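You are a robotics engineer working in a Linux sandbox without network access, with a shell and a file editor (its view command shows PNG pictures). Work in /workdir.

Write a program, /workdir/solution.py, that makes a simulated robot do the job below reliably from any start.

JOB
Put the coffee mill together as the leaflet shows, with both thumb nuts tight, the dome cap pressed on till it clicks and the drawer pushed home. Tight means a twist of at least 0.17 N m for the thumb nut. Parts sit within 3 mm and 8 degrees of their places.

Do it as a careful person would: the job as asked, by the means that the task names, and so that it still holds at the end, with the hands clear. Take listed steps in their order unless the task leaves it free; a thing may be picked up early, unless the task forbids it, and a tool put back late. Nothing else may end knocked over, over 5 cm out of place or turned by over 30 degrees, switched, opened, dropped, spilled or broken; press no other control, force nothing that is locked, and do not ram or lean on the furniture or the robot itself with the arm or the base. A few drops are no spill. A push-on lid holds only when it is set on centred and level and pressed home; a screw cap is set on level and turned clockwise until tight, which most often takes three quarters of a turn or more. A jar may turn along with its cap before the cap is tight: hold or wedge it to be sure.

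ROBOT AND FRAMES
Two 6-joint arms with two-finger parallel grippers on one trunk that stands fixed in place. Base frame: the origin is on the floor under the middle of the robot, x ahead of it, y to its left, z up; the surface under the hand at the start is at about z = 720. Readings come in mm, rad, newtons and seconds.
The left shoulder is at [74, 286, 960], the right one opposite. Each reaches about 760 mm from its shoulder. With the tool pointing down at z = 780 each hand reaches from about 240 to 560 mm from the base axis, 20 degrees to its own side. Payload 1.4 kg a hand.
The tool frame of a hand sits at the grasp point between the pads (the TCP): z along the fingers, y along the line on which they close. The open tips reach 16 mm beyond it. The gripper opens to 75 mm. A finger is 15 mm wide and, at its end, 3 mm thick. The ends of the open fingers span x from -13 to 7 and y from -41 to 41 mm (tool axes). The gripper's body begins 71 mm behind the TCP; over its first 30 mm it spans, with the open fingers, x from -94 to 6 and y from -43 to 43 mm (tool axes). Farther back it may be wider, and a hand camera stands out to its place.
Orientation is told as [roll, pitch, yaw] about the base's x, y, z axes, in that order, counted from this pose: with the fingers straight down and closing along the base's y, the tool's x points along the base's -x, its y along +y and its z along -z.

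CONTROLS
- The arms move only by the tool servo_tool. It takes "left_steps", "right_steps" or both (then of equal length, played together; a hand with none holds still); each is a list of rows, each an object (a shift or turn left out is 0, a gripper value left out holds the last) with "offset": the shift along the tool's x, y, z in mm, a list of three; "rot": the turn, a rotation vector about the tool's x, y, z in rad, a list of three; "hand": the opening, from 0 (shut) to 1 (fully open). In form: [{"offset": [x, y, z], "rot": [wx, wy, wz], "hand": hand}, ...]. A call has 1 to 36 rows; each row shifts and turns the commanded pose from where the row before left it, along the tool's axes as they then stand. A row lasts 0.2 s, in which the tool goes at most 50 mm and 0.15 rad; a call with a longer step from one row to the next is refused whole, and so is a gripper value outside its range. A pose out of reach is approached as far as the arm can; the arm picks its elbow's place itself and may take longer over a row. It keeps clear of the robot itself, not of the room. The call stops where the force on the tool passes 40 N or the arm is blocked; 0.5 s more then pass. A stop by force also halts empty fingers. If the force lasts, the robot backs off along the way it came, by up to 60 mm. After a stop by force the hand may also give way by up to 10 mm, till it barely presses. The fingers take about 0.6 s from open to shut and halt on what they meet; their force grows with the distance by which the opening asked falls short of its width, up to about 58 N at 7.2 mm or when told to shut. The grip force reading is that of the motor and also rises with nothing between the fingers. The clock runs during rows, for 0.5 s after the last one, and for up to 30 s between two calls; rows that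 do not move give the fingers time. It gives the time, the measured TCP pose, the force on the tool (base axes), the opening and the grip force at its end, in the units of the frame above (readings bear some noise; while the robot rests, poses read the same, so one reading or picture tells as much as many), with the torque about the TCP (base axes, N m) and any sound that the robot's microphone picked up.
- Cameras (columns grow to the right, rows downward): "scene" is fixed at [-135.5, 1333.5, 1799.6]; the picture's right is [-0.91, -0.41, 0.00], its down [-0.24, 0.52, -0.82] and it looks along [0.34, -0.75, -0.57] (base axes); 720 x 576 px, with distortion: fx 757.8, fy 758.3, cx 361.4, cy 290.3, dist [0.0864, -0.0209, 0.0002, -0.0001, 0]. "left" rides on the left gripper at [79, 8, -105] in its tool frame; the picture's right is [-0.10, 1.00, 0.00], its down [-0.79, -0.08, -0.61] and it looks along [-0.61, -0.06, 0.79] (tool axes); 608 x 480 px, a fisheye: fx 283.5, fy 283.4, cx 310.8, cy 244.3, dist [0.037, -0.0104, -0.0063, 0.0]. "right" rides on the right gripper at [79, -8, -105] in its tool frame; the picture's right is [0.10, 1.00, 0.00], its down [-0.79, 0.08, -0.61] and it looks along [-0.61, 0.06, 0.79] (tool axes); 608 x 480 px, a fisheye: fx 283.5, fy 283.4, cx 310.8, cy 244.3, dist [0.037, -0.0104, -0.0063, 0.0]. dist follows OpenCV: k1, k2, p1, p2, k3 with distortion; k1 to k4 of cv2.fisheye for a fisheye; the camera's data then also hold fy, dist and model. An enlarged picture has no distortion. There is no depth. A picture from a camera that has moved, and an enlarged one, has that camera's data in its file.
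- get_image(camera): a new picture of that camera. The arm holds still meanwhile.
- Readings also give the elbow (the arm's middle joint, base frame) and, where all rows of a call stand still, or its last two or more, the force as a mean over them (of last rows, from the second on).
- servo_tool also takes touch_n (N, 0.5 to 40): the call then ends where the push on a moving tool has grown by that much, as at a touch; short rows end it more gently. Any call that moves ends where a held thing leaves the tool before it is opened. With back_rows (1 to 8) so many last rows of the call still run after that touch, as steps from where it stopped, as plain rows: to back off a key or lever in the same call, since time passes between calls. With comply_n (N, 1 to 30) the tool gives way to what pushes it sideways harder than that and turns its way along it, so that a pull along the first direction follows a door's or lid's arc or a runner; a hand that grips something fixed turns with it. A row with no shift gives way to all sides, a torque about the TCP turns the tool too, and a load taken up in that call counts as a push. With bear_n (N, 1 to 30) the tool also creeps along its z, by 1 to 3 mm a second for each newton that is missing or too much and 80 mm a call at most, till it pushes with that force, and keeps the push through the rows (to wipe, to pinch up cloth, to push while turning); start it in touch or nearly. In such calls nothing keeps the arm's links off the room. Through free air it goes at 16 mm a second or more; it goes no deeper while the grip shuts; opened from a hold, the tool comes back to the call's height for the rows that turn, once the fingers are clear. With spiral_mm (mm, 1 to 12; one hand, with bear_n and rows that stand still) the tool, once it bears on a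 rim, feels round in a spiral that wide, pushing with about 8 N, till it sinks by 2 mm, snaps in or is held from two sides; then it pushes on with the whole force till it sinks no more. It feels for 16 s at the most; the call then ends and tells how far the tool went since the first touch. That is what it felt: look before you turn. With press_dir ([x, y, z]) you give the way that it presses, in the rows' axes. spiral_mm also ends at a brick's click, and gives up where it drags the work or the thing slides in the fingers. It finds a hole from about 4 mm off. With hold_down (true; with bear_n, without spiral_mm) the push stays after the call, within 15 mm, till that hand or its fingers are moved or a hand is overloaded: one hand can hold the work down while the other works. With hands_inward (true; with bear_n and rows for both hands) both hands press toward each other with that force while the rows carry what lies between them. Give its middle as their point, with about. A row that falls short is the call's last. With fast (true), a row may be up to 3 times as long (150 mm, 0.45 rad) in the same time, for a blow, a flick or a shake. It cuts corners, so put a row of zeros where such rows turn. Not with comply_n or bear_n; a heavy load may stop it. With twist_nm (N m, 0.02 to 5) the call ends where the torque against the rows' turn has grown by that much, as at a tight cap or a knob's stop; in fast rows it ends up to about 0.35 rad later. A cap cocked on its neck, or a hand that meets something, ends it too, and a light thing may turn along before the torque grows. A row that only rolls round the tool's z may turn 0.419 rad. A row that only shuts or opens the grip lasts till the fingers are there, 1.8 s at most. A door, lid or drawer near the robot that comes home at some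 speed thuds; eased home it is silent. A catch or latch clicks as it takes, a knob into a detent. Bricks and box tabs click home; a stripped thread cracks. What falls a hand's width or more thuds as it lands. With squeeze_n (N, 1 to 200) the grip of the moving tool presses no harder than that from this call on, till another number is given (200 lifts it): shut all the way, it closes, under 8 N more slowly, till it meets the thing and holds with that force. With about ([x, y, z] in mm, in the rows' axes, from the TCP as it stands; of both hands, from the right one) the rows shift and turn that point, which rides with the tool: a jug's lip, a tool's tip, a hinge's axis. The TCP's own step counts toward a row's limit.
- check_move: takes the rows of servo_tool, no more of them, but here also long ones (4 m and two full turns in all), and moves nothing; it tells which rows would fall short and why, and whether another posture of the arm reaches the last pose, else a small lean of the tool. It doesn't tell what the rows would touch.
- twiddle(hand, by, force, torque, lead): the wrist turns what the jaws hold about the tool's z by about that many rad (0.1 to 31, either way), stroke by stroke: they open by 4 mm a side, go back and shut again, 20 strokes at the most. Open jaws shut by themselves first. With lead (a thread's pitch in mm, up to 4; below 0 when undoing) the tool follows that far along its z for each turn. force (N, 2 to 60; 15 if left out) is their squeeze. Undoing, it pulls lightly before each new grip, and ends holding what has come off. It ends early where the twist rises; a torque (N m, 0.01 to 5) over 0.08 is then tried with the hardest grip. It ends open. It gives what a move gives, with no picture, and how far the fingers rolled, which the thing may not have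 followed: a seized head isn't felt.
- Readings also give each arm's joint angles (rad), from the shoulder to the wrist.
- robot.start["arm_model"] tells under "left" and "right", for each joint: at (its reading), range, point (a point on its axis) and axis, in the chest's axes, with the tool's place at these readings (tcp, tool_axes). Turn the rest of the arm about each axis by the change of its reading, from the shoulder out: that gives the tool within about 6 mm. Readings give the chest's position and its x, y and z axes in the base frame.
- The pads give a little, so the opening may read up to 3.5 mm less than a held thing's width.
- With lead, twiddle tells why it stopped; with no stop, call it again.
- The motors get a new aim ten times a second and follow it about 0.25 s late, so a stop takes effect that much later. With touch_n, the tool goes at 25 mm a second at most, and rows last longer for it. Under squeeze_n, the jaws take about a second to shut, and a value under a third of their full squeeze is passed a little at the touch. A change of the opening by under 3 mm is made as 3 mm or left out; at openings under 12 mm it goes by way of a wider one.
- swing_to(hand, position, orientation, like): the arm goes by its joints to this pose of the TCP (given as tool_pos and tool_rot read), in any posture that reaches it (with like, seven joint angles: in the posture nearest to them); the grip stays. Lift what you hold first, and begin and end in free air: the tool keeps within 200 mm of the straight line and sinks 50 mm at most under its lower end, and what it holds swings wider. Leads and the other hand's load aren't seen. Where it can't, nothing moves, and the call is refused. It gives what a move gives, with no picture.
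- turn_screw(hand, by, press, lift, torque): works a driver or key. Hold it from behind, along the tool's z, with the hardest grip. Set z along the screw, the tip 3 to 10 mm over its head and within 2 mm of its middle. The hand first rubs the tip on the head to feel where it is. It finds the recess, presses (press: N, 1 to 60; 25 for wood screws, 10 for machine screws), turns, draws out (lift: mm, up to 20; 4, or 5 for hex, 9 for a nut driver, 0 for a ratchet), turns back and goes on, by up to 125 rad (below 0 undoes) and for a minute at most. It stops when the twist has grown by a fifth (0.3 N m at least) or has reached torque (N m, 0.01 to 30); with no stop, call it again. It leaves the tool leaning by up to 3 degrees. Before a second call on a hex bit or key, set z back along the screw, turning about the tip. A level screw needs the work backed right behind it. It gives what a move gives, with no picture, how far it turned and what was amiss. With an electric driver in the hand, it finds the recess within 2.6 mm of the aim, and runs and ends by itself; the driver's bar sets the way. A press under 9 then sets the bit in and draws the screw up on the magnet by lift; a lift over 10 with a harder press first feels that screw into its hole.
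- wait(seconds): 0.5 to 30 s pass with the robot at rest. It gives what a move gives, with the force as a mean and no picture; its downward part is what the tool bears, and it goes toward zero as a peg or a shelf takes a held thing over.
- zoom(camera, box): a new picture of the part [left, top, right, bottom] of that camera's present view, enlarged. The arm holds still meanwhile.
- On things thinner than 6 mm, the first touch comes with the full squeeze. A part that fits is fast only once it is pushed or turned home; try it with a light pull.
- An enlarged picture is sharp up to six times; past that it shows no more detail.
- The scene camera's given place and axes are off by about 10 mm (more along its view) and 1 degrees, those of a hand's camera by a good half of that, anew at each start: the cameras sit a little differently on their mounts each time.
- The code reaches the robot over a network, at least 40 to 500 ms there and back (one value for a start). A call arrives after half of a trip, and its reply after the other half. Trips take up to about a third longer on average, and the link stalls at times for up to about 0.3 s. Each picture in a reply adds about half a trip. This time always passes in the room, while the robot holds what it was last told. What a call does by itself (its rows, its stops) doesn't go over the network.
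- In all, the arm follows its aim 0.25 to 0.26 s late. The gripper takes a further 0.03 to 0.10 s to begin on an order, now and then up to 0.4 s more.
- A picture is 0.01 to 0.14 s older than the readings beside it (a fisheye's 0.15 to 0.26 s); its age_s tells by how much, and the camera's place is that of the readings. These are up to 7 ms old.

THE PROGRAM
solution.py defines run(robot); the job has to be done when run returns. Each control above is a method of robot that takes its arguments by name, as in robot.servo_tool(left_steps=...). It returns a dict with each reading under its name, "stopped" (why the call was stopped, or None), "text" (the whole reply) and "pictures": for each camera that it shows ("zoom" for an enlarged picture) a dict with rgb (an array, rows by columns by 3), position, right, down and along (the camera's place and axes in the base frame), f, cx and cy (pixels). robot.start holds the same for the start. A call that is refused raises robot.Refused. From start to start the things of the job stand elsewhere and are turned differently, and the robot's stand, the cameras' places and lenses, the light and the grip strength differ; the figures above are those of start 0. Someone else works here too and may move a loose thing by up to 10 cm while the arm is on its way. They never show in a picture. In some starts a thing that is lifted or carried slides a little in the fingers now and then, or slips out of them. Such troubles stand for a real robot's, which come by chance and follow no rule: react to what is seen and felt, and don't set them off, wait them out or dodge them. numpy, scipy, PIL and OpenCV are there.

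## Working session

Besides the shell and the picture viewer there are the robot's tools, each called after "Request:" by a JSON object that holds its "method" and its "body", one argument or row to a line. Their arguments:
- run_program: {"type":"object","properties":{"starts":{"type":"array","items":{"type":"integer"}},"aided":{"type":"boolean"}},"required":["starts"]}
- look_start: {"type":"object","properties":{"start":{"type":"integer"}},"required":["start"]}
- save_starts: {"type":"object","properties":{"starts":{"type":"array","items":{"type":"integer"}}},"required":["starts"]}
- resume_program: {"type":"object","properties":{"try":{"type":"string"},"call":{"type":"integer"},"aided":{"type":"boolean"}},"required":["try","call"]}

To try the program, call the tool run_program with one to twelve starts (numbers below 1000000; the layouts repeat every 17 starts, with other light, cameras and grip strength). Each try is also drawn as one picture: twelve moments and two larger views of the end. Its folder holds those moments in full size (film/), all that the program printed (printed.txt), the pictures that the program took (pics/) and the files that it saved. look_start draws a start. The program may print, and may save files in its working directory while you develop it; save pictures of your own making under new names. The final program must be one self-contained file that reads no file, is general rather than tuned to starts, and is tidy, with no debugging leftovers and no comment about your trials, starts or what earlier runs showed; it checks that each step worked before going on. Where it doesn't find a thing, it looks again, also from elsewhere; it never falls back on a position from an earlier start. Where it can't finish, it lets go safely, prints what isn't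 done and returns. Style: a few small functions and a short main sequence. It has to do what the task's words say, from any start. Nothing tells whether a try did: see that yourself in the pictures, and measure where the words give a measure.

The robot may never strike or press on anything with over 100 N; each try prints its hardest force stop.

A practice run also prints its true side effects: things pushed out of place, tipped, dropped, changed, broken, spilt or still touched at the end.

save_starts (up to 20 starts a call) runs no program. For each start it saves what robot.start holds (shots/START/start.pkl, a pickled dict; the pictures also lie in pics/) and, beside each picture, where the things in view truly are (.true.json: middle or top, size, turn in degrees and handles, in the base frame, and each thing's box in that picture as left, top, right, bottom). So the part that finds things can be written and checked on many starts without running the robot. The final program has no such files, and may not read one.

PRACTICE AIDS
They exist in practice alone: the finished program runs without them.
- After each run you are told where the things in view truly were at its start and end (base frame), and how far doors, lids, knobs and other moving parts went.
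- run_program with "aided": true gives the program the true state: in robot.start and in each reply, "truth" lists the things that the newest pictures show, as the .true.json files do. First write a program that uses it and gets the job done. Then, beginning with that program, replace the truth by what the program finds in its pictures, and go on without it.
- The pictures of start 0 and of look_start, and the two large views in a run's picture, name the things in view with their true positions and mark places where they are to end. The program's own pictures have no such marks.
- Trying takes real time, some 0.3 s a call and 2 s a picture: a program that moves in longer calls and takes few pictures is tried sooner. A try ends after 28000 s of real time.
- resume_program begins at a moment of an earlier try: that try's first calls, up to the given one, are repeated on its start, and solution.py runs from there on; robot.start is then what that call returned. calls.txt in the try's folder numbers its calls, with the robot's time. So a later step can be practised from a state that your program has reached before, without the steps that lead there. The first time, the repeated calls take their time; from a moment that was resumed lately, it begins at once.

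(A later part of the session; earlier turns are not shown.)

```bash
cd /workdir; cat src/j_steps.py src/k_job.py
```

```text
# ---------------------------------------------------------------- putting parts in from above

def tool_for(shop, arm, height):
    """The tool pose that has the held part at that height over its seat."""
    part = shop.held(arm)
    return part.goal(shop, height) @ inv(part.local)


def line_up(shop, arm, target, within=.9):
    """Looks and corrects until the tool is at target(), a pose that depends on what is seen. Gives whether it is near."""
    for k in range(4):
        shop.see_mill(arm)
        error = diff(arm.pose(), target())
        log('   line up', error * DEG)  # DEV
        if length(error[:2]) < within and abs(error[2]) < 3 and length(error[3:]) < .025 or k == 3:
            return length(error[:2]) < 3 and error[2] > -8
        arm.settle(target(), .7 * within, height=2.5)


def feel_round(shop, arm, width):
    """Presses lightly and rubs the part to and fro over the way in, along the arm, while it sweeps across, till it sinks."""
    part = shop.held(arm)
    height, centre, rows = part.miss(shop)[2], part.pose[:3, 3], np.arange(1, 73)
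    T, along = tool_for(shop, arm, height), unit((centre - arm.errors[6:9]) * [1, 1, 0])
    rub, sweep = np.sin(rows * np.pi / 3) * (3 + .3 * width), np.interp(rows, [0, 18, 54, 72], [0, width, -width, 0])
    poses = pose(np.outer(rub, along) + np.outer(sweep, np.cross(Z, along))) @ turned(T, part.twist * np.sin(rows * np.pi / 6), centre)
    arm.force = (part.weight - (1 + width / 2 if part.radius < SMALL else 2)) * Z
    arm.go(T)
    for some in np.split(poses, 4):
        arm.go(*some)
        if part.miss(shop)[2] < height - 4:
            break
    arm.go(*(pose(shift * along) @ T for shift in (2, 0, -1.5, 0, 1, 0)))
    arm.trim(LEVEL)


def descend(shop, arm, goal):
    """Lowers the held part toward the height goal over its seat, in small steps at first. Gives whether it got there."""
    part = shop.held(arm)
    arm.force = part.weight * Z
    aim = start = height = part.miss(shop)[2]
    while height > goal + (1 if goal <= part.entry else 3):
        if height - aim > 7 + part.weight / 2:
            return False
        aim = max(aim - (4 if start - height < 12 else 9), min(aim - 3, goal))
        arm.go(tool_for(shop, arm, aim), step=2.5)
        log('   sink', part.miss(shop) * DEG, arm.read('wrist_force'))  # DEV
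        if part.miss(shop)[2] < height - 1.5:
            arm.trim(LEVEL)
        height = part.miss(shop)[2]
    return True


def sink(shop, arm, goal):
    """Works the held part down to the height goal over its seat. Gives whether it got there."""
    part, widths = shop.held(arm), [3, 4.5, 6, 7]
    while not descend(shop, arm, goal):
        if len(widths) < 4 or part.miss(shop)[2] < goal + 4:
            shop.see_mill(arm)
            shop.see_held(arm)
        log('   stuck', part.miss(shop) * DEG)  # DEV
        if part.miss(shop)[2] < goal + (2 if len(widths) == 4 else part.leeway):
            break
        if not widths:
            return False
        feel_round(shop, arm, widths.pop(0))
        log('   felt', part.miss(shop) * DEG, arm.read('wrist_force'), 'bias', arm.bias[:3])  # DEV
    return True


def enter(shop, arm):
    """Lowers the held part from halt to halt into its seat. Gives whether it is seen to be there."""
    part = shop.held(arm)
    for height, goal in zip(part.halts, [*part.halts[1:], part.entry]):
        lined_up = height > 80 or line_up(shop, arm, lambda: tool_for(shop, arm, height))
        if not (lined_up and sink(shop, arm, goal)):
            return False
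    shop.see_mill(arm)
    shop.see_held(arm)
    log('   entered', part.miss(shop) * DEG)  # DEV
    return length(part.miss(shop)[:2]) < 4.5


def lower_in(shop, arm):
    """Brings the held part over its seat, lines it up and lowers it in."""
    part = shop.held(arm)
    shop.travel(arm, tool_for(shop, arm, part.halts[0] + 8))
    for _ in range(3):
        shop.see_mill(arm)
        shop.see_held(arm)
        if arm.room(tool_for(shop, arm, part.halts[0])).min() < -.2:
            raise Trouble(f'the {part.name} cannot be brought to its seat as it is held')
        arm.settle(tool_for(shop, arm, part.halts[0]), 1, height=2.5)
        if enter(shop, arm):
            return
        arm.force, arm.bias = part.weight * Z, np.zeros(6)
        arm.go(lifted(arm.pose(), 12), tool_for(shop, arm, part.halts[0] + 12), step=5)
        arm.resync()
    raise Trouble(f'the {part.name} does not go in')


def press_on(shop, arm, clicks):
    """Presses the held cap straight down in short pushes, each harder than the last, till it clicks."""
    cap = shop.held(arm)
    checkpoint(shop, 'cap_on')  # DEV
    arm.force = -4 * Z
    arm.go(tool_for(shop, arm, 2))
    T = tool_for(shop, arm, 0)
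    for force in 14, 20, 26, 32, 38:
        ramp = np.linspace(force, 4, int(np.ceil((force - 4) / 5.5)), endpoint=False)
        forces = np.outer(np.r_[ramp[::-1], ramp, 4], -Z)
        if arm.clicks > clicks or length(cap.miss(shop)[:3]) > 10:
            return
        arm.play([T] * len(forces), forces=forces)
        log('   press', force, cap.miss(shop) * DEG, arm.read('wrist_force'), arm.gap())  # DEV


def aim_crank(shop, crank):
    """Turns the crank by its knob till it points the way that the leaflet shows."""
    def wrong_by():
        return np.clip(heading(inv(shop.mill.pose() @ crank.seat) @ crank.pose), -.7, .7)

    for _ in range(7):
        log('   crank off', wrong_by() * 57.3, 'lean', lean(crank.pose) * 57.3)  # DEV
        if abs(wrong_by()) < .05:
            return
        i = np.flatnonzero((crank.grasps[:, 0, 3] > 50) & np.isfinite(crank.shut_out(crank.pose)))
        T, terrain = crank.pose @ crank.grasps[i], shop.terrain(crank)
        costs = [crank.flaws[i] + effort(arm, terrain, T, 40, turned(T, -wrong_by(), crank.pose[:3, 3])) for arm in shop.arms]
        side, k = np.unravel_index(np.argmin(costs), np.shape(costs))
        arm = shop.arms[side]
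        reach_for(shop, arm, crank, crank.grasps[i[k]], 40)
        shop.see_mill(arm)
        arm.grip(18)
        arc = turned(arm.pose(), np.linspace(0, -wrong_by(), 6)[1:], crank.pose[:3, 3])
        crank.pose = turned(crank.pose, -wrong_by(), crank.pose[:3, 3])
        arm.go(*arc, step=5)
        arm.settle(arc[-1], 1, 2, height=5)
        arm.grip(40)
        arm.settle(lifted(arm.pose(), 25), 5)
        shop.see_mill(arm)
        if not shop.see(arm, crank):
            raise Moved(crank)
    raise Trouble('the crank does not stay turned')


# ---------------------------------------------------------------- the drawer

def slide_in(shop, arm):
    """Enters the drawer corner first, straightens it and slides it in as far as the fingers allow."""
    part = shop.held(arm)

    def target(x, y, z, yaw):
        swing = pose(92 * X) @ spin(Z, yaw) @ spin(Y, np.interp(x, [-80, -65], [.04, .01])) @ pose(-92 * X)
        return shop.mill.pose() @ pose([x, y, z]) @ part.seat @ swing @ inv(part.local)

    shop.travel(arm, target(-116, 0, 25, 0))
    shop.see_mill(arm)
    shop.see_held(arm)
    arm.settle(target(-120, 3, 7, .11), 1.5)
    arm.go(target(-104, 3, 7, .11))
    line_up(shop, arm, lambda: target(-104, 3, 5, .11), 1.2)
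    arm.bias[2] = 0
    for x, y, yaw in (-104, 3, .11), (-96, 3, .11), (-90, 3, .11), (-90, -3, .11), (-82, -2, .055), (-74, -1, 0), (-66, 0, 0), (-58, 0, 0), (-50, 0, 0):
        T = target(x, y, -5, yaw)
        for k in range(3):
            arm.go(T, step=4)
            if length(diff(T, arm.pose())[:2]) < 1.5:
                break
            arm.trim(LEVEL)
        log('   slide', x, k, part.miss(shop) * DEG, arm.read('wrist_force'))  # DEV
        if length(diff(T, arm.pose())[:2]) > 6:
            break
    shop.see_mill(arm)
    if not part.is_in(shop):
        arm.relax()
        arm.go(pose([-25, 0, 0]) @ arm.pose(), target(-120, 0, 10, 0), step=5)
        raise Trouble('the drawer does not go in')


def push_home(shop, drawer):
    """Pushes on the drawer's knob with the side of a shut finger, in short steps."""
    def pusher(arm, out):
        knob = np.array([out - 26.3, 0, 22.8])
        return (shop.mill.pose() @ drawer.seat @ pose(knob) @ spin(Y, -.25) @ tool((0, 0, 0), -arm.sign * np.pi / 2, .3)
                @ pose([5, -5.1 * arm.sign, -2]))

    drawer.note_out(shop, drawer.miss(shop)[0])
    if drawer.miss(shop)[0] > -1.2:
        return
    start, terrain = drawer.miss(shop)[0] - 22, shop.terrain(drawer)
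    arm = min(shop.arms, key=lambda a: effort(a, terrain, pusher(a, start)[None], 0, pusher(a, 0)[None])[0])
    shop.travel(arm, pusher(arm, start), 0)
    out, stalls = np.inf, 0
    while stalls < 5:
        shop.see_mill(arm)
        if not shop.see(arm, drawer):
            raise Moved(drawer)
        sagging = drawer.miss(shop)[0] < min(out + 1, -25)
        stalls, out = stalls + (drawer.miss(shop)[0] < out + 1), drawer.miss(shop)[0]
        log('   drawer out', drawer.miss(shop) * DEG, arm.read('wrist_force'))  # DEV
        drawer.note_out(shop, out)
        if out > -1.2:
            break
        if sagging:
            arm.bias = np.zeros(6)
            arm.settle(lifted(pusher(arm, out - 6), -7), 2)
            arm.go(lifted(pusher(arm, out + 6), -7), step=4)
        arm.settle(lifted(pusher(arm, min(out + 20, 3.5)), 2 * sagging), 2, 4)
        finger = (inv(shop.mill.pose()) @ (arm.pose() - pusher(arm, 0)))[0, 3]
        drawer.note_out(shop, np.clip(finger, out, 0))
    arm.bias = np.zeros(6)
    arm.go(pusher(arm, out - 22))
    if out < -2.5:
        raise Trouble('the drawer sticks')


# ---------------------------------------------------------------- the nuts

NUT_OPEN, NUT_LIGHT, NUT_FIRM, PITCH = 38, 20.5, 16, 1.15


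def best_stroke(shop, nut):
    """The arm, the grasp and the first and last heading of a long, easy stroke on the nut."""
    terrain, headings, strokes = shop.terrain(nut), np.radians(np.arange(180, -181, -5)), []
    for arm in shop.arms:
        for tilt in np.radians(np.arange(0, 61, 6)):
            grasp = tool((0, 0, 9), 0., tilt) @ pose(-np.array(pad_spots(tilt, 10)[2]))
            T = shop.mill.pose() @ pose(nut.seat[:3, 3] + 2 * Z) @ spin(Z, headings) @ grasp
            costs = effort(arm, terrain, T, NUT_OPEN, T) + np.where((arm.room(T) > [.15, .15, .12, .15, .15, .15]).all(1), 0, 30)
            for steps in range(3, 19):
                worst = np.lib.stride_tricks.sliding_window_view(costs, steps + 1).max(1)
                k = worst.argmin()
                strokes.append((worst[k] + 130 / steps, arm, grasp, headings[k], headings[k + steps]))
    return min(strokes, key=lambda stroke: stroke[0])[1:]


def stroke(arm, poses, firm):
    """Grips the nut, turns it through the poses, lets go and turns back. Gives the twist that it met, and why it stopped early."""
    limit, arm.force = .25 if firm else .15, -1.5 * Z
    stopped = arm.play(poses[[0, *range(len(poses))]], NUT_FIRM if firm else NUT_LIGHT, twist_nm=limit)
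    twist = limit + .13 if 'torque' in (stopped or '') else arm.read('wrist_torque')[2]
    log('   firm' if firm else '   light', 'gap', arm.gap(), 'off', diff(arm.pose(), poses[-1]) * DEG, 'M', twist, 'grip', arm.read('finger_force'))  # DEV
    probe(arm, poses)  # DEV
    if stopped:
        arm.relax()
        arm.grip(NUT_OPEN)
    else:
        arm.force = 0 * Z
        arm.play(poses[[-1, *range(len(poses) - 1, -1, -1 - firm), 0]], NUT_OPEN)
        arm.trim(.5 * EVERY)
    return twist, stopped


def tighten(shop, nut):
    """Screws the nut down with long, light strokes and then short, firm ones, till several of those have met a high twist."""
    arm, grasp, first, last = best_stroke(shop, nut)
    log('stroke', arm.side, 'tilt', 180 - lean(grasp) * 57.3, first * 57.3, last * 57.3)  # DEV

    def at(angles):
        return pose(nut.pose[:3, 3], shop.mill.pose()[:3, :3]) @ spin(Z, angles) @ grasp

    def look():
        shop.see_mill(arm)
        if not (shop.see(arm, nut) and nut.is_in(shop)):
            raise Moved(nut)
        if nut.miss(shop)[2] < 5.5:
            nut.caught = nut.local

    astride, firm, proof, twists = False, False, 0, [.09]
    for _ in range(22):
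        if not astride:
            shop.travel(arm, lifted(at(first), 18), NUT_OPEN)
            look()
        arm.settle(at(first), 1.5, 3)
        look()
        for _ in range(6):
            astride = arm.settle(at(first), 2.2, 3, height=2.5)
            if not astride:
                log('   astray', diff(arm.pose(), at(first)) * DEG)  # DEV
                break
            firm = firm or proof > 0 or nut.miss(shop)[2] < 2.4
            angle = min(first - last, RNG.uniform(.25, .5) if proof else RNG.uniform(.5, .75) if firm else 2)
            twist, stopped = stroke(arm, at(np.linspace(first, first - angle, 2 + int(angle / (.08 if firm else .13)))), firm)
            rise = twist - min(.13, np.median(twists))
            if nut.miss(shop)[2] < 3:
                proof += max(int(rise > .14) + int(rise > .28), bool(stopped and proof))
            twists.append(twist)
            astride = not stopped
            if stopped or proof >= 3:
                break
            nut.pose = lifted(nut.pose, -np.clip(nut.miss(shop)[2], 0, PITCH * angle / 2 / np.pi))
        if proof >= 3:
            break
    arm.settle(lifted(arm.pose(), 25), 5)
    look()
    if proof < 3 or nut.miss(shop)[2] > 3:
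        raise Trouble('the nut is not down')


# ---------------------------------------------------------------- the job

SIGHTS = [((-200, 200, 190), -.3, .2), ((-150, 130, 120), -1., 0.), ((-170, 20, 100), .3, .1),
          ((-60, 200, 130), -1.2, .3), ((-30, 20, 70), -.5, .7)]
TRIES = 14


def calibrate(shop, arm):
    """Learns how the camera sits on the hand and, from several views of the bench, how the arm errs."""
    camera_known = False
    for k, (place, yaw, tilt) in enumerate(3 * SIGHTS):
        place = np.multiply(place, [1, arm.sign, 1]) + (k >= len(SIGHTS)) * RNG.uniform([-40, -40, 0], 40)
        shop.travel(arm, drawn_in(arm, tool(place, yaw * arm.sign, tilt)))
        camera_known = camera_known or arm.calibrate_camera()
        if camera_known and arm.find_bench() and len(arm.sightings) == len(SIGHTS):
            log(arm.side, k, arm.lens[:3, 3], arm.errors[:6] * 57, arm.errors[6:9], arm.errors[9:] * 57)  # DEV
            return
    raise Lost('the case is nowhere to be seen')


def prepare(shop):
    for arm in shop.arms:
        calibrate(shop, arm)
    checkpoint(shop, 'cal')  # DEV
    for k, centre in enumerate(LOOKOUTS):
        if k < 3 or len(shop.known()) < len(shop.parts):
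            scan(shop, centre, 0)
    checkpoint(shop, 'found')  # DEV


def empty_hand(shop, arm):
    """Sets down what the hand still holds, or notes that it is gone."""
    part = shop.held(arm)
    if arm.force.any() or arm.applied[:3].any():
        arm.relax()
    if part is not None and arm.gap() < 1.5:
        part.forget()
    elif part is not None:
        arm.force = part.weight * Z
        if length(part.miss(shop)[:3]) < 115:
            arm.settle(pose(shop.mill.pose()[:3, :3] @ part.way_out()) @ arm.pose(), 6)
        slid = [lifted(arm.pose() @ spin(Y, a) @ part.local, -d) for d in np.arange(0, part.radius, 10) for a in (0, -.3, .3, -.6, .6)]
        T, score = fit(arm.look(part.centre(), 2 * part.radius), part.shape, slid, ABOUT, shop.covers(arm, part), 6, 800 * len(slid))
        log('   slid', score, diff(T, part.pose) * DEG)  # DEV
        part.pose = T if score > SEEN else lifted(part.pose, -part.radius / 2)
        plan = Planner(shop, part).lay_down(arm)
        set_down(shop, arm, plan.place if np.isfinite(plan.cost) else grounded(part, part.pose))
    elif arm.gap() > 1.5 and arm.read('finger_force') > 5:
        arm.grip(arm.gap() + SLACK)


def move(shop, part, plan):
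    """Carries the part into the mill, or to the place on the bench that the plan names."""
    G = part.grasps[plan.grasp]  # DEV
    log('PLAN', part.name, plan.arm.side, 'cost', plan.cost, 'G', G[:3, 3], 'tilt', 180 - lean(G) * 57.3, 'w', part.widths[plan.grasp], 'place', None if plan.place is None else plan.place[:3, 3])  # DEV
    try:
        pick(shop, part, plan)
        if plan.place is not None:
            return set_down(shop, plan.arm, plan.place)
        part.seat = plan.seat
        checkpoint(shop, f'{part.name}_held')  # DEV
        part.put_in(shop, plan.arm)
    except Trouble:
        part.shun(plan.grasp)
        raise
    release(shop, plan.arm, 45 if isinstance(part, Drawer) else 28)
    shop.see_mill(plan.arm)
    if not shop.see(plan.arm, part):
        raise Moved(part)
    log('  miss', part.miss(shop) * DEG)  # DEV
    checkpoint(shop, f'{part.name}_in')  # DEV


def advance(shop, part):
    """Takes the next step that the part needs. Gives whether it is done."""
    for arm in shop.arms:
        empty_hand(shop, arm)
    if shop.mill.lost:
        search_mill(shop, part, RNG.uniform(-.6, .6))
    if part.local is None:
        find(shop, part)
    if part.is_in(shop):
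        part.hand_to(shop.mill)
        part.finish(shop)
        return True
    for other in [*in_the_way(shop, part), part, *neighbours(shop, part)]:
        plan = plan_for(shop, other, aside=other is not part)
        if np.isfinite(plan.cost):
            move(shop, other, plan)
            return False
        log('NO PLAN', other.name, other.pose[:3, 3], lean(other.pose) * 57.3)  # DEV
    raise Moved(part)


def mount(shop, part):
    for _ in range(TRIES):
        try:
            if advance(shop, part):
                part.done = True
                checkpoint(shop, f'{shop.parts.index(part)}{part.name}')  # DEV
                return True
        except Trouble as trouble:
            print(f'Trying again: {trouble}.')
            if isinstance(trouble, Moved):
                trouble.part.forget()
    return False


def check_over(shop, part):
    """Looks once more at a part that may have shifted since it went in, and sets it right."""
    part.done = False
    for k in range(4):
        try:
            arm = overlook(shop, part.centre()[:2] - [40, 0], k * RNG.uniform(-.2, .2), part.centre()[2] + 110, .5)
            shop.see_mill(arm, wide=k > 0)
            if not shop.see(arm, part):
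                raise Moved(part)
            log('  final', part.name, part.miss(shop) * DEG)  # DEV
            part.finish(shop)
            part.done = True
            return
        except Trouble as trouble:
            print(f'Checking again: {trouble}.')


def withdraw(shop):
    """Lets go of whatever the hands hold and takes them clear."""
    for arm in shop.arms:
        for step in empty_hand, Workshop.park:
            try:
                step(shop, arm)
            except Trouble as trouble:
                print(f'While withdrawing: {trouble}.')


def run(robot):
    shop = Workshop(robot)
    try:
        prepare(shop)
        if all(part.done or mount(shop, part) for part in shop.parts):
            for name in 'crank', 'drawer':
                check_over(shop, shop.part(name))
    except (Trouble, Lost) as trouble:
        print(f'Stopping: {trouble}.')
    withdraw(shop)
    missing = [part.name for part in shop.parts if not part.done]
    print(f'Not done: {", ".join(missing)}.' if missing else 'The coffee mill is put together.')
```

```bash
cd /workdir; cat src/z_dev.py; cat tools/ed.py; cat tools/lib.py | head -c 4000; cat tools/plans.py | head -c 3000
```

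```text
# ================================================================ DEV ONLY
import pickle, time, os, builtins
np.set_printoptions(precision=1, suppress=True, linewidth=170)
DEG = np.array([1, 1, 1, 57.3, 57.3, 57.3])
DEV = dict(calls=0, n=0, truth={}, pics=0)
_logf = open('log.txt', 'w')
def log(*a, **k):
    builtins.print(*[round(float(x), 2) if isinstance(x, (float, np.floating)) else x for x in a], **k, file=_logf, flush=True)
_call = Arm.call
def call(self, name, **k):
    r = _call(self, name, **k); DEV['calls'] += 1; DEV['t'] = r.get('t', DEV.get('t')); DEV['pics'] += name in ('get_image', 'zoom')
    if DEV['t'] > 3200: raise RuntimeError('dev cutoff')
    for t in r.get('truth', []):
        if 'yaw' in t: DEV['truth'].setdefault(t['name'], []).append(t)
    if name not in ('get_image', 'zoom') and (r['stopped'] or 'heard' in r['text']):
        txt = ' | '.join(l for l in r['text'].split('\n') if l and not l.startswith(('left_', 'right_', 'chest', 't:', 'truth', 'stops so')) and 'joints allow' not in l and 'allow a turn' not in l)
        log(f"   #{DEV['calls']} {self.side} {name} F{self.read('wrist_force')} M{np.round(self.read('wrist_torque'),2).tolist()} gap {self.gap()} :: {txt[:200]}")
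    return r
Arm.call = call
def draw(view, items, others=()):
    im = np.ascontiguousarray(view.rgb.copy())
    for shape, T in items:
        for u in view.contour(shape, T, others)[2]:
            cv2.circle(im, tuple(np.round(u * 16).astype(int)), 14, (0, 255, 0), -1, cv2.LINE_AA, 4)
    return im
def slim(view):
    return dict(png=cv2.imencode('.png', view.rgb)[1], place=view.place, f=view.focus, cx=view.centre[0], cy=view.centre[1], dist=view.fisheye, model='fisheye' if view.fisheye is not None else None)
def note(view, shape, T, others, tag, score, before, shop=None):
    DEV['n'] += 1; n = DEV['n']
    cv2.imwrite(f"d{n:03d}_{tag}.jpg", draw(view, [(shape, T)], others)[..., ::-1])
    if DEV.get('keep', True) and (tag != 'mill' or score < .65):
        pickle.dump(dict(tag=tag, view=slim(view), T=T, before=before, others=[([g.astype(np.float32) for g in s.solids], P) for s, P in others if length(P[:3, 3] - T[:3, 3]) < 170]), open(f"o{n:03d}_{tag}.pkl", 'wb'))
    if shop is None: log(f' d{n} {tag} {score:.2f}', diff(T, before) * DEG)
    else:
        C = inv(shop.mill.pose()) @ T
        log(f' d{n} {tag} {score:.2f} at', C[:3, 3], f'lean {lean(T)*57.3:.0f} yaw {heading(C)*57.3:.0f} moved', diff(T, before) * DEG)
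def checkpoint(shop, name):
    car = lambda c: None if c is None else 'mill' if c is shop.mill else shop.arms.index(c)
    d = dict(mill={k: v for k, v in shop.mill.__dict__.items() if k != 'shape'}, shop={k: v for k, v in shop.__dict__.items() if k not in ('arms', 'parts', 'mill')},
             arms=[{k: ({a: b for a, b in v.items() if a != 'pictures'} if k == 'reply' else v) for k, v in a.__dict__.items() if k not in ('robot', 'fisheye')} for a in shop.arms],
             parts=[dict(local=p.local, seat=p.seat, evidence=p.evidence, last_seen=p.last_seen, width=p.width, clicked=getattr(p, 'clicked', 0), done=p.done, slack=p.slack, carrier=car(p.carrier)) for p in shop.parts], lens=[slim(a.fisheye) for a in shop.arms])
    pickle.dump((d, DEV['calls']), open(f'cp_{name}.pkl', 'wb')); log('CHECKPOINT', name, DEV['calls'], 'pics', DEV['pics'], 't', DEV.get('t'), 'cpu', time.process_time())
def restore(robot, path):
    d, DEV['calls'] = pickle.load(open(path, 'rb'))
    class Fake: start = pickle.load(open('/workdir/shots/0/start.pkl', 'rb'))
    shop = Workshop(Fake); shop.__dict__.update(d['shop']); shop.mill.__dict__.update(d['mill'])
    for a, v, l in zip(shop.arms, d['arms'], d['lens']):
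        a.__dict__.update(v); a.robot = robot; a.fisheye = View(dict(l, rgb=cv2.imdecode(l['png'], 1)), l['place'])
        if robot: old = a.raw(); a.reply.update(robot.start); log('restore', a.side, diff(a.raw(), old) * DEG)
    for p, v in zip(shop.parts, d['parts']):
        p.__dict__.update(v); c = v['carrier']; p.carrier = None if c is None else shop.mill if c == 'mill' else shop.arms[c]
    return shop
_run, _make, RESUME = run, prepare, None
def print(*a): log('PRINT', *a); builtins.print(*a)
def prepare(shop):
    if RESUME: shop.__dict__.update(restore(DEV['robot'], RESUME).__dict__)
    else: _make(shop)
def run(robot):
    DEV['robot'] = robot
    if RESUME:
        class robot: start = pickle.load(open('/workdir/shots/0/start.pkl', 'rb'))
    import traceback; t0 = time.time()
    try: (main if 'main' in globals() else _run)(robot)
    except Exception: log(traceback.format_exc()[-900:]); print('CRASH', traceback.format_exc().strip().split('\n')[-1])
    pickle.dump(DEV['truth'], open('truth.pkl', 'wb'))
    log('END wall', time.time() - t0, 'calls', DEV['calls'], 'pics', DEV['pics'], 't', DEV.get('t'), 'cpu', time.process_time())
def note_scan(shop, arm, view, m):
    DEV['n'] += 1; n = DEV['n']; im = view.rgb.copy(); im[m] = (255, 0, 255)
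    for *c, r in blobs(view, m):
        u = view.project(np.c_[np.array(c) + r * np.c_[np.cos(circle(24)), np.sin(circle(24))], np.full(24, -75)]); cv2.polylines(im, [u.astype(np.int32)], True, (0, 255, 0))
    cv2.imwrite(f'd{n:03d}_scan.jpg', im[..., ::-1]); log(f' d{n} scan', arm.side, arm.pose()[:3, 3], 't', DEV.get('t'), 'cpu', time.process_time())
    pickle.dump(dict(view=slim(view), hand=arm.pose()), open(f's{n:03d}_scan.pkl', 'wb'))
def note_found(shop, arm, view, spot, radius, best):
    DEV['n'] += 1; n = DEV['n']; ev, part, T = best; err = ''
    cv2.imwrite(f'd{n:03d}_spot.jpg', draw(view, [(part.shape, T)] if part else [], shop.covers(arm, part))[..., ::-1])
    pickle.dump(dict(view=slim(view), hand=arm.pose(), spot=spot, radius=radius, known=[(k, p.pose) for k, p in enumerate(shop.parts) if p.local is not None and p is not part], found=part and part.name, T=T), open(f's{n:03d}_spot.pkl', 'wb'))
    tr = DEV['truth']
    if part and 'coffee mill case' in tr:
        case = np.array([*tr['coffee mill case'][0]['centre'][:2], 805.]); c = apply(T, part.middle)
        t = min(((np.array(t['centre']) - case, t['tilt'], nm) for nm, l in tr.items() for t in l[-8:] if nm.split()[-1] == part.name), key=lambda e: length(e[0] - c), default=None)
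        if t: err = f'ERR {length(t[0] - c):.0f} lean {lean(T) * 57.3:.0f} true {t[1]:.0f}'
    log(f'\n d{n} spot', spot[:2], f'r {radius:.0f} ->', part and part.name, err, 'cpu', time.process_time())

def probe(arm, poses):
    off = diff(arm.pose(), poses[-1]); q = joints(pose(-arm.foot) @ arm.raw())
    log('     dq', np.degrees(q - joints(pose(-arm.foot) @ arm.aim)), 'q', np.degrees(q), 'rd', np.degrees(arm.read('joint angles')), 'bias', arm.bias * DEG, 'F', arm.read('wrist_force'))
    if length(off[:3]) > 12 and DEV.setdefault('probes', 0) < 6:
        DEV['probes'] += 1; view = arm.look(); log('     PROBE off', diff(arm.pose(), poses[-1]) * DEG, 'gap', arm.gap(), 'F', arm.read('wrist_force'), 'M', np.round(arm.read('wrist_torque'), 2).tolist())
        DEV['n'] += 1; cv2.imwrite(f"d{DEV['n']:03d}_probe.jpg", draw(view, [(Shape(CASE, 3), np.eye(4))])[..., ::-1])
def sub(f,a,b,n=1):
    f=f if '/' in f else '/workdir/src/'+f+'.py'
    s=open(f).read(); assert a in s,(f,a); open(f,'w').write(s.replace(a,b,n))
def between_(f,a,b,new):
    """replace from the start of a up to (not including) b"""
    f=f if '/' in f else '/workdir/src/'+f+'.py'
    s=open(f).read(); i=s.index(a); j=len(s) if b is None else s.index(b,i+1); open(f,'w').write(s[:i]+new+s[j:])
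import glob,json,pickle,sys,os,time
for f in sorted(glob.glob('/workdir/src/[a-y]_*.py')): exec(open(f).read())
_cwd=os.getcwd();os.chdir('/tmp');exec(open('/workdir/src/z_dev.py').read());os.chdir(_cwd)
log=print=builtins.print
def note(*a,**k): pass
np.set_printoptions(precision=2,suppress=True,linewidth=170)
DEG=np.array([1,1,1,57.3,57.3,57.3])
def load_pic(png):
    d=json.load(open(png[:-4]+'.json'));d['rgb']=cv2.imread(png)[...,::-1].copy();return d
def unslim(d): return View(dict(d,rgb=cv2.imdecode(d['png'],1)),d['place'])
def draw(view, items, others=(),gamma=1):
    im = (255*(view.rgb/255.)**gamma).astype(np.uint8).copy()
    for shape, T in items:
        for u in view.contour(shape, T, others)[2]:
            cv2.circle(im, tuple(np.round(u * 16).astype(int)), 12, (0, 255, 0), -1, cv2.LINE_AA, 4)
    return im
def sheet(ims,out,cols,w,flip=True):
    ims=[cv2.resize(i[::-1,::-1] if flip else i,(w,int(w*i.shape[0]/i.shape[1])),interpolation=cv2.INTER_AREA if w<i.shape[1] else cv2.INTER_CUBIC) for i in ims]
    h=max(i.shape[0] for i in ims);S=np.zeros((h*-(-len(ims)//cols),w*cols,3),np.uint8)
    for k,i in enumerate(ims): S[k//cols*h:k//cols*h+i.shape[0],k%cols*w:k%cols*w+w]=i
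    cv2.imwrite(out,S[...,::-1])
# simulates the planner on saved 'found' checkpoints, assuming perfect execution
exec(open('/workdir/tools/lib.py').read())
for path in sys.argv[1:]:
    shop = restore(None, path); out = []; t0 = time.time()
    for part in shop.parts:
        if part.carrier is shop.mill: continue
        if part.local is None: out.append(part.name + ' UNKNOWN'); part.pose = part.goal(shop, 0); part.hand_to(shop.mill); continue
        s = part.name
        for k in range(5):
            b = in_the_way(shop, part)
            if b:
                plan = plan_for(shop, b[0], True); s += f' [aside {b[0].name} {plan.cost:.0f}]'
                if plan.place is not None: b[0].pose = upright_or_resting(b[0], plan.place)
                continue
            plan = plan_for(shop, part); s += f' {plan.arm.side[0] if plan.arm else "-"}{plan.cost:.0f}' + ('t' if part.slack < SLACK else '')
            if not np.isfinite(plan.cost): break
            if plan.place is None: part.seat = plan.seat; break
            part.pose = grounded(part, upright_or_resting(part, plan.place)); s += f'>lean{lean(part.pose)*57.3:.0f}'
        part.pose = part.goal(shop, 0)
        if part.name == 'nut':
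            arm, g, a, b = best_stroke(shop, part); s += f' ({arm.side[0]} t{180-lean(g)*57.3:.0f} {a*57.3:.0f}..{b*57.3:.0f})'
        if part.name == 'crank':
            for ang in (-.7, .7):
                P = part.pose @ spin(Z, ang)
                i = np.flatnonzero((part.grasps[:, 0, 3] > 50) & np.isfinite(part.shut_out(P))); T = P @ part.grasps[i]
                s += ' aim%.0f' % np.min([part.flaws[i] + effort(arm, shop.terrain(part), T, 40, turned(T, -ang, P[:3, 3])) for arm in shop.arms])
        part.hand_to(shop.mill); out.append(s)
    print(path.split('/')[1], ' | '.join(out), f'{time.time()-t0:.0f}s')
```

```bash
cd /workdir; cat src/b_shapes.py src/c_vision.py
```

```text
# ---------------------------------------------------------------- shapes
# A solid is a stack of rings of points, as an array (ring, point, xyz).

def lathe(profile, at=np.eye(4), sides=32):
    a, k = circle(sides), 1 + (np.pi / sides) ** 2 / 2
    return apply(at, np.array([np.c_[r * k * np.cos(a), r * k * np.sin(a), np.full(sides, z)] for r, z in profile]))


def frame(profile, at=(0, 0, 0)):
    return np.array([[(x, y, z), (-x, y, z), (-x, -y, z), (x, -y, z)] for x, y, z in profile], float) + at


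def box(x0, x1, y0, y1, z0, z1):
    x, y = (x1 - x0) / 2, (y1 - y0) / 2
    return frame([(0, 0, z0), (x, y, z0), (x, y, z1), (0, 0, z1)], (x0 + x, y0 + y, 0))


def rod(r, z0, z1, at):
    return lathe([(0, z0), (r, z0), (r, z1), (0, z1)], pose(at), 20)


def tube(inner, outer, z0, z1):
    return lathe([(inner, z0), (outer, z0), (outer, z1), (inner, z1), (inner, z0)])


def surface(solids, step):
    """Points all over the solids, about step apart."""
    points = []
    for g in solids:
        h = np.roll(g, -1, 1)
        for a, b, c, d in np.stack([g[:-1], h[:-1], g[1:], h[1:]], 2).reshape(-1, 4, 3):
            s = np.linspace(0, 1, 2 + int(max(length(b - a), length(d - c)) / step))[:, None]
            t = np.linspace(0, 1, 2 + int(max(length(c - a), length(d - b)) / step))[:, None, None]
            points.append(((1 - t) * (a + s * (b - a)) + t * (c + s * (d - c))).reshape(-1, 3))
    points = np.concatenate(points)
    return points[np.unique(np.round(points / step * 1.3), axis=0, return_index=True)[1]]


class Shape:
    """Triangles that hide things, and points along the edges that may show in a picture."""

    def __init__(self, solids, step, least=25):
        self.solids, self.step, self.least = solids, step, least
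        triangles, edges = [], []
        for g in solids:
            h = np.roll(g, -1, 1)
            n = unit(np.cross(h[1:] - g[:-1], g[1:] - h[:-1]))
            triangles += [np.stack([g[:-1], h[:-1], h[1:]], 2), np.stack([g[:-1], h[1:], g[1:]], 2)]
            edges += [np.stack([g[1:-1], h[1:-1], n[:-1], n[1:]], 2), np.stack([g[:-1], g[1:], n, np.roll(n, 1, 1)], 2)]
            if np.allclose(g[0], g[-1]):
                edges.append(np.stack([g[0], h[0], n[-1], n[0]], 1))
        self.triangles = np.concatenate([t.reshape(-1, 3, 3) for t in triangles])
        edges = np.concatenate([e.reshape(-1, 4, 3) for e in edges])
        span = edges[:, 1] - edges[:, 0]
        bent = (length(span) > 1e-6) & ((edges[:, 2] * edges[:, 3]).sum(1) < .9999)
        counts = np.maximum(1, np.round(length(span) / step)).astype(int) * bent
        i = np.repeat(np.arange(len(edges)), counts)
        along = (np.arange(len(i)) - (np.cumsum(counts) - counts)[i] + .5) / counts[i]
        self.points = edges[i, 0] + along[:, None] * span[i]
        self.tangents, self.normals = unit(span[i]), edges[i, 2:]
        self.weights = np.minimum(1, length(span[i]) / counts[i] / step)
        self.sharp = (self.normals[:, 0] * self.normals[:, 1]).sum(1) < .8

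    def hides(self, T, eye, P):
        corners = apply(T, self.triangles) - eye
        corners = corners[np.linalg.det(corners) < -1e-3]
        if not len(corners) or not len(P):
            return np.zeros(len(P), bool)
        mix = inv(corners).transpose(2, 0, 1).reshape(-1, 3).astype(np.float32) @ (P - eye).T.astype(np.float32)
        mix = mix.reshape(3, len(corners), -1)
        return ((mix.min(0) > 0) & (mix.sum(0) > 1 + .6 / length(P - eye))).any(0)


TABLE, BOARD = -85.3, -73.3
BOARD_EDGES = (-145, 75, -355, 355)
STUDS = np.array([[54.15, -54.15, 0.], [-54.15, 54.15, 0.]])
FRONT = spin(Y, -np.pi / 2)
CASE = [frame([(0, 0, -17.6), (67.5, 67.5, -17.6), (67.5, 67.5, 0), (23.1, 23.1, 0), (23.1, 23.1, -17.4), (0, 0, -17.4)]),
        box(-67.25, 67.25, -67.25, 67.25, BOARD, -66.6), box(-52.3, 52.7, -54.3, 54.3, -66.6, -17.6),
        apply(pose([-52.4, 0, -45.15]) @ FRONT, frame([(21.47, 43.8, 0), (21.45, 43.78, 0), (21.45, 43.78, -.3)])),
        box(-67.8, -67.5, -21.1, 21.1, -15, -2.9), lathe([(3, -17.4), (3, .8), (1.5, 2.3), (0, 2.3)], sides=16),
        *[lathe([(2.85, 0), (2.85, 16.2), (1.85, 17.2), (0, 17.2)], pose(stud), 16) for stud in STUDS]]
BENCH = Shape(CASE + [box(*BOARD_EDGES, TABLE, BOARD)], 4, least=150)


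def fingers(gap):
    sections = [(-69, -98, 8, 4.8, 28.5), (-62.6, -77, 8, 4.8, 27.4), (-12.3, -29, 6.7, .6, 7.6),
                (15.2, -5.4, 6.5, 0, 2.8), (16, -4.4, 5.7, .7, .8)]
    g = np.array([[(x1, y1, z), (x0, y1, z), (x0, y0, z), (x1, y0, z)] for z, x0, x1, y0, y1 in sections]) + gap / 2 * Y
    g = np.r_[g[:1] * 0 + g[0].mean(0), g, g[-1:] * 0 + g[-1].mean(0)]
    return [g, (g * [1, -1, 1])[:, ::-1]]


PALM = [box(-98, 8, -45, 45, -100, -69), rod(32, -200, -100, (-43.5, 0, 0))]


# ---------------------------------------------------------------- fitting shapes to pictures

FAINT = .065


class View:
    """A picture and the place of the camera that took it."""

    def __init__(self, picture, place):
        self.rgb, self.place, self.cache = picture['rgb'], place, {}
        self.focus, self.centre = picture['f'], np.array([picture['cx'], picture['cy']])
        self.fisheye = picture['dist'] if picture.get('model') == 'fisheye' else None
        self.size = np.array(self.rgb.shape[1::-1])
        log = np.log(self.rgb.astype(np.float32) + 60)
        self.tones = cv2.GaussianBlur(2 * log - log.mean(2, keepdims=True), (0, 0), .9)

    def moved(self, T):
        view = copy.copy(self)
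        view.place = T @ self.place
        return view

    def project(self, P):
        c = (P - self.place[:3, 3]) @ self.place[:3, :3]
        if self.fisheye is None:
            return c[..., :2] / np.maximum(c[..., 2:], 1e-3) * self.focus + self.centre
        a = np.arctan2(length(c[..., :2]), c[..., 2])[..., None]
        a = a * np.polyval([*self.fisheye[::-1], 1], np.minimum(a, 1.4) ** 2)
        return unit(c[..., :2]) * a * self.focus + self.centre

    def holds(self, u, border=3):
        return ((u > border) & (u < self.size - border)).all(-1)

    def contour(self, shape, T, others=()):
        """The shape's edge points that show: their indices, places, pixels and normals in the picture."""
        eye = self.place[:3, 3]
        front = ((apply(inv(T), eye) - shape.points)[:, None] * shape.normals).sum(2) > 0
        i = np.flatnonzero((front[:, 0] != front[:, 1]) | (shape.sharp & front[:, 0]))
        i = i[self.holds(self.project(apply(T, shape.points[i])))]
        for other, place in [*others, (shape, T)]:
            i = i[~other.hides(place, eye, apply(T, shape.points[i]))]
        P = apply(T, shape.points[i])
        u = self.project(P)
        return i, P, u, unit(self.project(P + .1 * shape.tangents[i] @ T[:3, :3].T) - u)[:, ::-1] * [1, -1]

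    def flow(self, P, centre):
        """How the pixels of P move with each shift, and with each turn about centre."""
        moves = [.01 * d + 0 * P for d in np.eye(3)] + [1e-4 * np.cross(d, P - centre) for d in np.eye(3)]
        return (self.project(P + np.array(moves)) - self.project(P)) / np.repeat([.01, 1e-4], 3)[:, None, None]

    def edges_across(self, u, normals, reach):
        """Offsets and strengths of the picture's edges along the normals at u."""
        step = max(1, reach / 12)
        offsets = np.arange(-14, 15) * step
        line = u[:, None] + offsets[:, None] * normals[:, None]
        tones = 0
        for side in (-2, 0, 2):
            q = (line + side * step * normals[:, None, ::-1] * [1, -1]).astype(np.float32)
            tones = tones + cv2.remap(self.tones, q, None, cv2.INTER_LINEAR, borderMode=cv2.BORDER_REPLICATE) / 3
        slope = length(tones[:, 2:] - tones[:, :-2])
        a, b, c = slope[:, :-2], slope[:, 1:-1], slope[:, 2:]
        peak = np.clip(.5 * (a - c) / np.minimum(a - 2 * b + c, -1e-6), -.5, .5)
        return offsets[2:-2] + step * peak, b * ((b > a) & (b >= c))

    def edge_maps(self, cell):
        """For eight directions, how near each cell of the picture is to an edge of that direction."""
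        if not self.cache:
            gx, gy = (cv2.Sobel(self.tones, cv2.CV_32F, k, 1 - k) / 4 for k in (1, 0))
            xx, xy, yy = (gx * gx).sum(2), (gx * gy).sum(2), (gy * gy).sum(2)
            power = xx + yy + 1e-9
            self.cache[0] = [(np.maximum(0, (np.cos(a) * (xx - yy) + 2 * np.sin(a) * xy) / power) ** 3
                              * power / (power + (1.5 * FAINT) ** 2)).astype(np.float32) for a in circle(8)]
        if cell not in self.cache:
            maps = np.array([cv2.GaussianBlur(cv2.dilate(m, np.ones((cell + 1, cell + 1)))[::cell, ::cell], (0, 0), .8)
                             for m in self.cache[0]])
            maps -= .6 * maps.mean(0)
            maps[:, [0, -1]] = maps[:, :, [0, -1]] = .05
            self.cache[cell] = maps
        return self.cache[cell]


def nearest_edge(offsets, strengths, expected, width):
    merit = strengths ** 3 / (strengths ** 3 + FAINT ** 3) * (1 + .3 * np.log1p(strengths / FAINT))
    merit = merit / (1 + ((offsets - expected[:, None]) / width) ** 2) ** 2
    best = np.arange(len(merit)), merit.argmax(1)
    return offsets[best], merit[best]


def refine(sights, T, sigma, prior=None, reaches=(12, 6, 4)):
    """Pulls T onto the edges in sights, a list of (view, shape, others). Gives T and the share of edges met."""
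    prior, stiffness, score = T if prior is None else prior, np.diag(1 / np.square(sigma)), 0
    for reach in reaches:
        rows = []
        for view, shape, others in sights:
            i, P, u, normals = view.contour(shape, T, others)
            if len(i) >= 5:
                rows.append(((view.flow(P, T[:3, 3]) * normals).sum(2).T, shape.weights[i],
                             *view.edges_across(u, normals, reach)))
        if not rows:
            return T, 0
        J, weights, offsets, strengths = map(np.concatenate, zip(*rows))
        d = np.zeros(6)
        for width in reach * np.array([.8, .6, .45, .35, .25]):
            y, w = nearest_edge(offsets, strengths, J @ d, width)
            w = w * weights / width ** 2
            d = np.linalg.solve(J.T * w @ J + stiffness, J.T * w @ y - stiffness @ diff(T, prior))
        T = nudge(T, d)
        met = nearest_edge(offsets, np.minimum(strengths, 2 * FAINT), J @ d, 2.5)[1] / 1.18
        score = met @ weights / max(weights.sum(), shape.least)
    return T, score


def search(view, shape, guesses, sigma, others, keep, count):
    """The most promising poses round the guesses, each with the guess it came from."""
    outlines = []
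    for T in guesses:
        i, P, u, normals = view.contour(shape, T, others)
        if len(i) >= 10:
            total = np.cumsum(shape.weights[i])
            k = np.searchsorted(total, np.linspace(0, total[-1], 122)[1:-1])
            flow = view.flow(P[k], T[:3, 3]) * np.array(sigma)[:, None, None]
            direction = np.round(np.arctan2(normals[k, 1], normals[k, 0]) / np.pi * 8).astype(int) % 8
            outlines.append((T, u[k], flow.astype(np.float32), direction))
    if not outlines:
        return []
    spread = np.median(length(outlines[0][2]), axis=1) + 1e-6
    first = int(np.clip(2 ** np.round(np.log2(spread.max() / 5)), 2, 16))
    seeds, width, count = [(k, np.zeros(6)) for k in range(len(outlines))], 1, max(300, count // len(outlines))
    for cell in (first, max(2, first // 2), max(2, first // 4)):
        maps, found = view.edge_maps(cell), []
        for k, seed in seeds:
            _, u, flow, direction = outlines[k]
            z = np.r_[[seed], seed + width * RNG.standard_normal((count, 6))].astype(np.float32)
            q = np.clip(((u + np.tensordot(z, flow, 1)) / cell + .5).astype(int), 0, np.array(maps.shape[:0:-1]) - 1)
            merit = maps[direction, q[..., 1], q[..., 0]].mean(1) - .002 * (z * z).sum(1)
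            found += [(merit[j], k, z[j]) for j in np.argsort(-merit)[:40]]
        seeds = []
        for _, k, z in sorted(found, key=lambda entry: -entry[0]):
            if len(seeds) < 16 and all(k != k1 or length(np.tensordot(z - z1, outlines[k][2], 1)).mean() > 1.5 * cell
                                       for k1, z1 in seeds):
                seeds.append((k, z))
        width, count = np.minimum(.6, .8 * cell / spread), 250
    return [(nudge(outlines[k][0], z * sigma), outlines[k][0]) for k, z in seeds[:keep]]


def fit(view, shape, guesses, sigma, others=(), keep=4, count=4000):
    """The pose within about sigma of one of the guesses that matches the view best, and its score."""
    results = [refine([(view, shape, others)], T, sigma, guess)
               for T, guess in search(view, shape, guesses, sigma, others, keep, count)]
    return max(results, key=lambda result: result[1], default=(guesses[0], 0))
```

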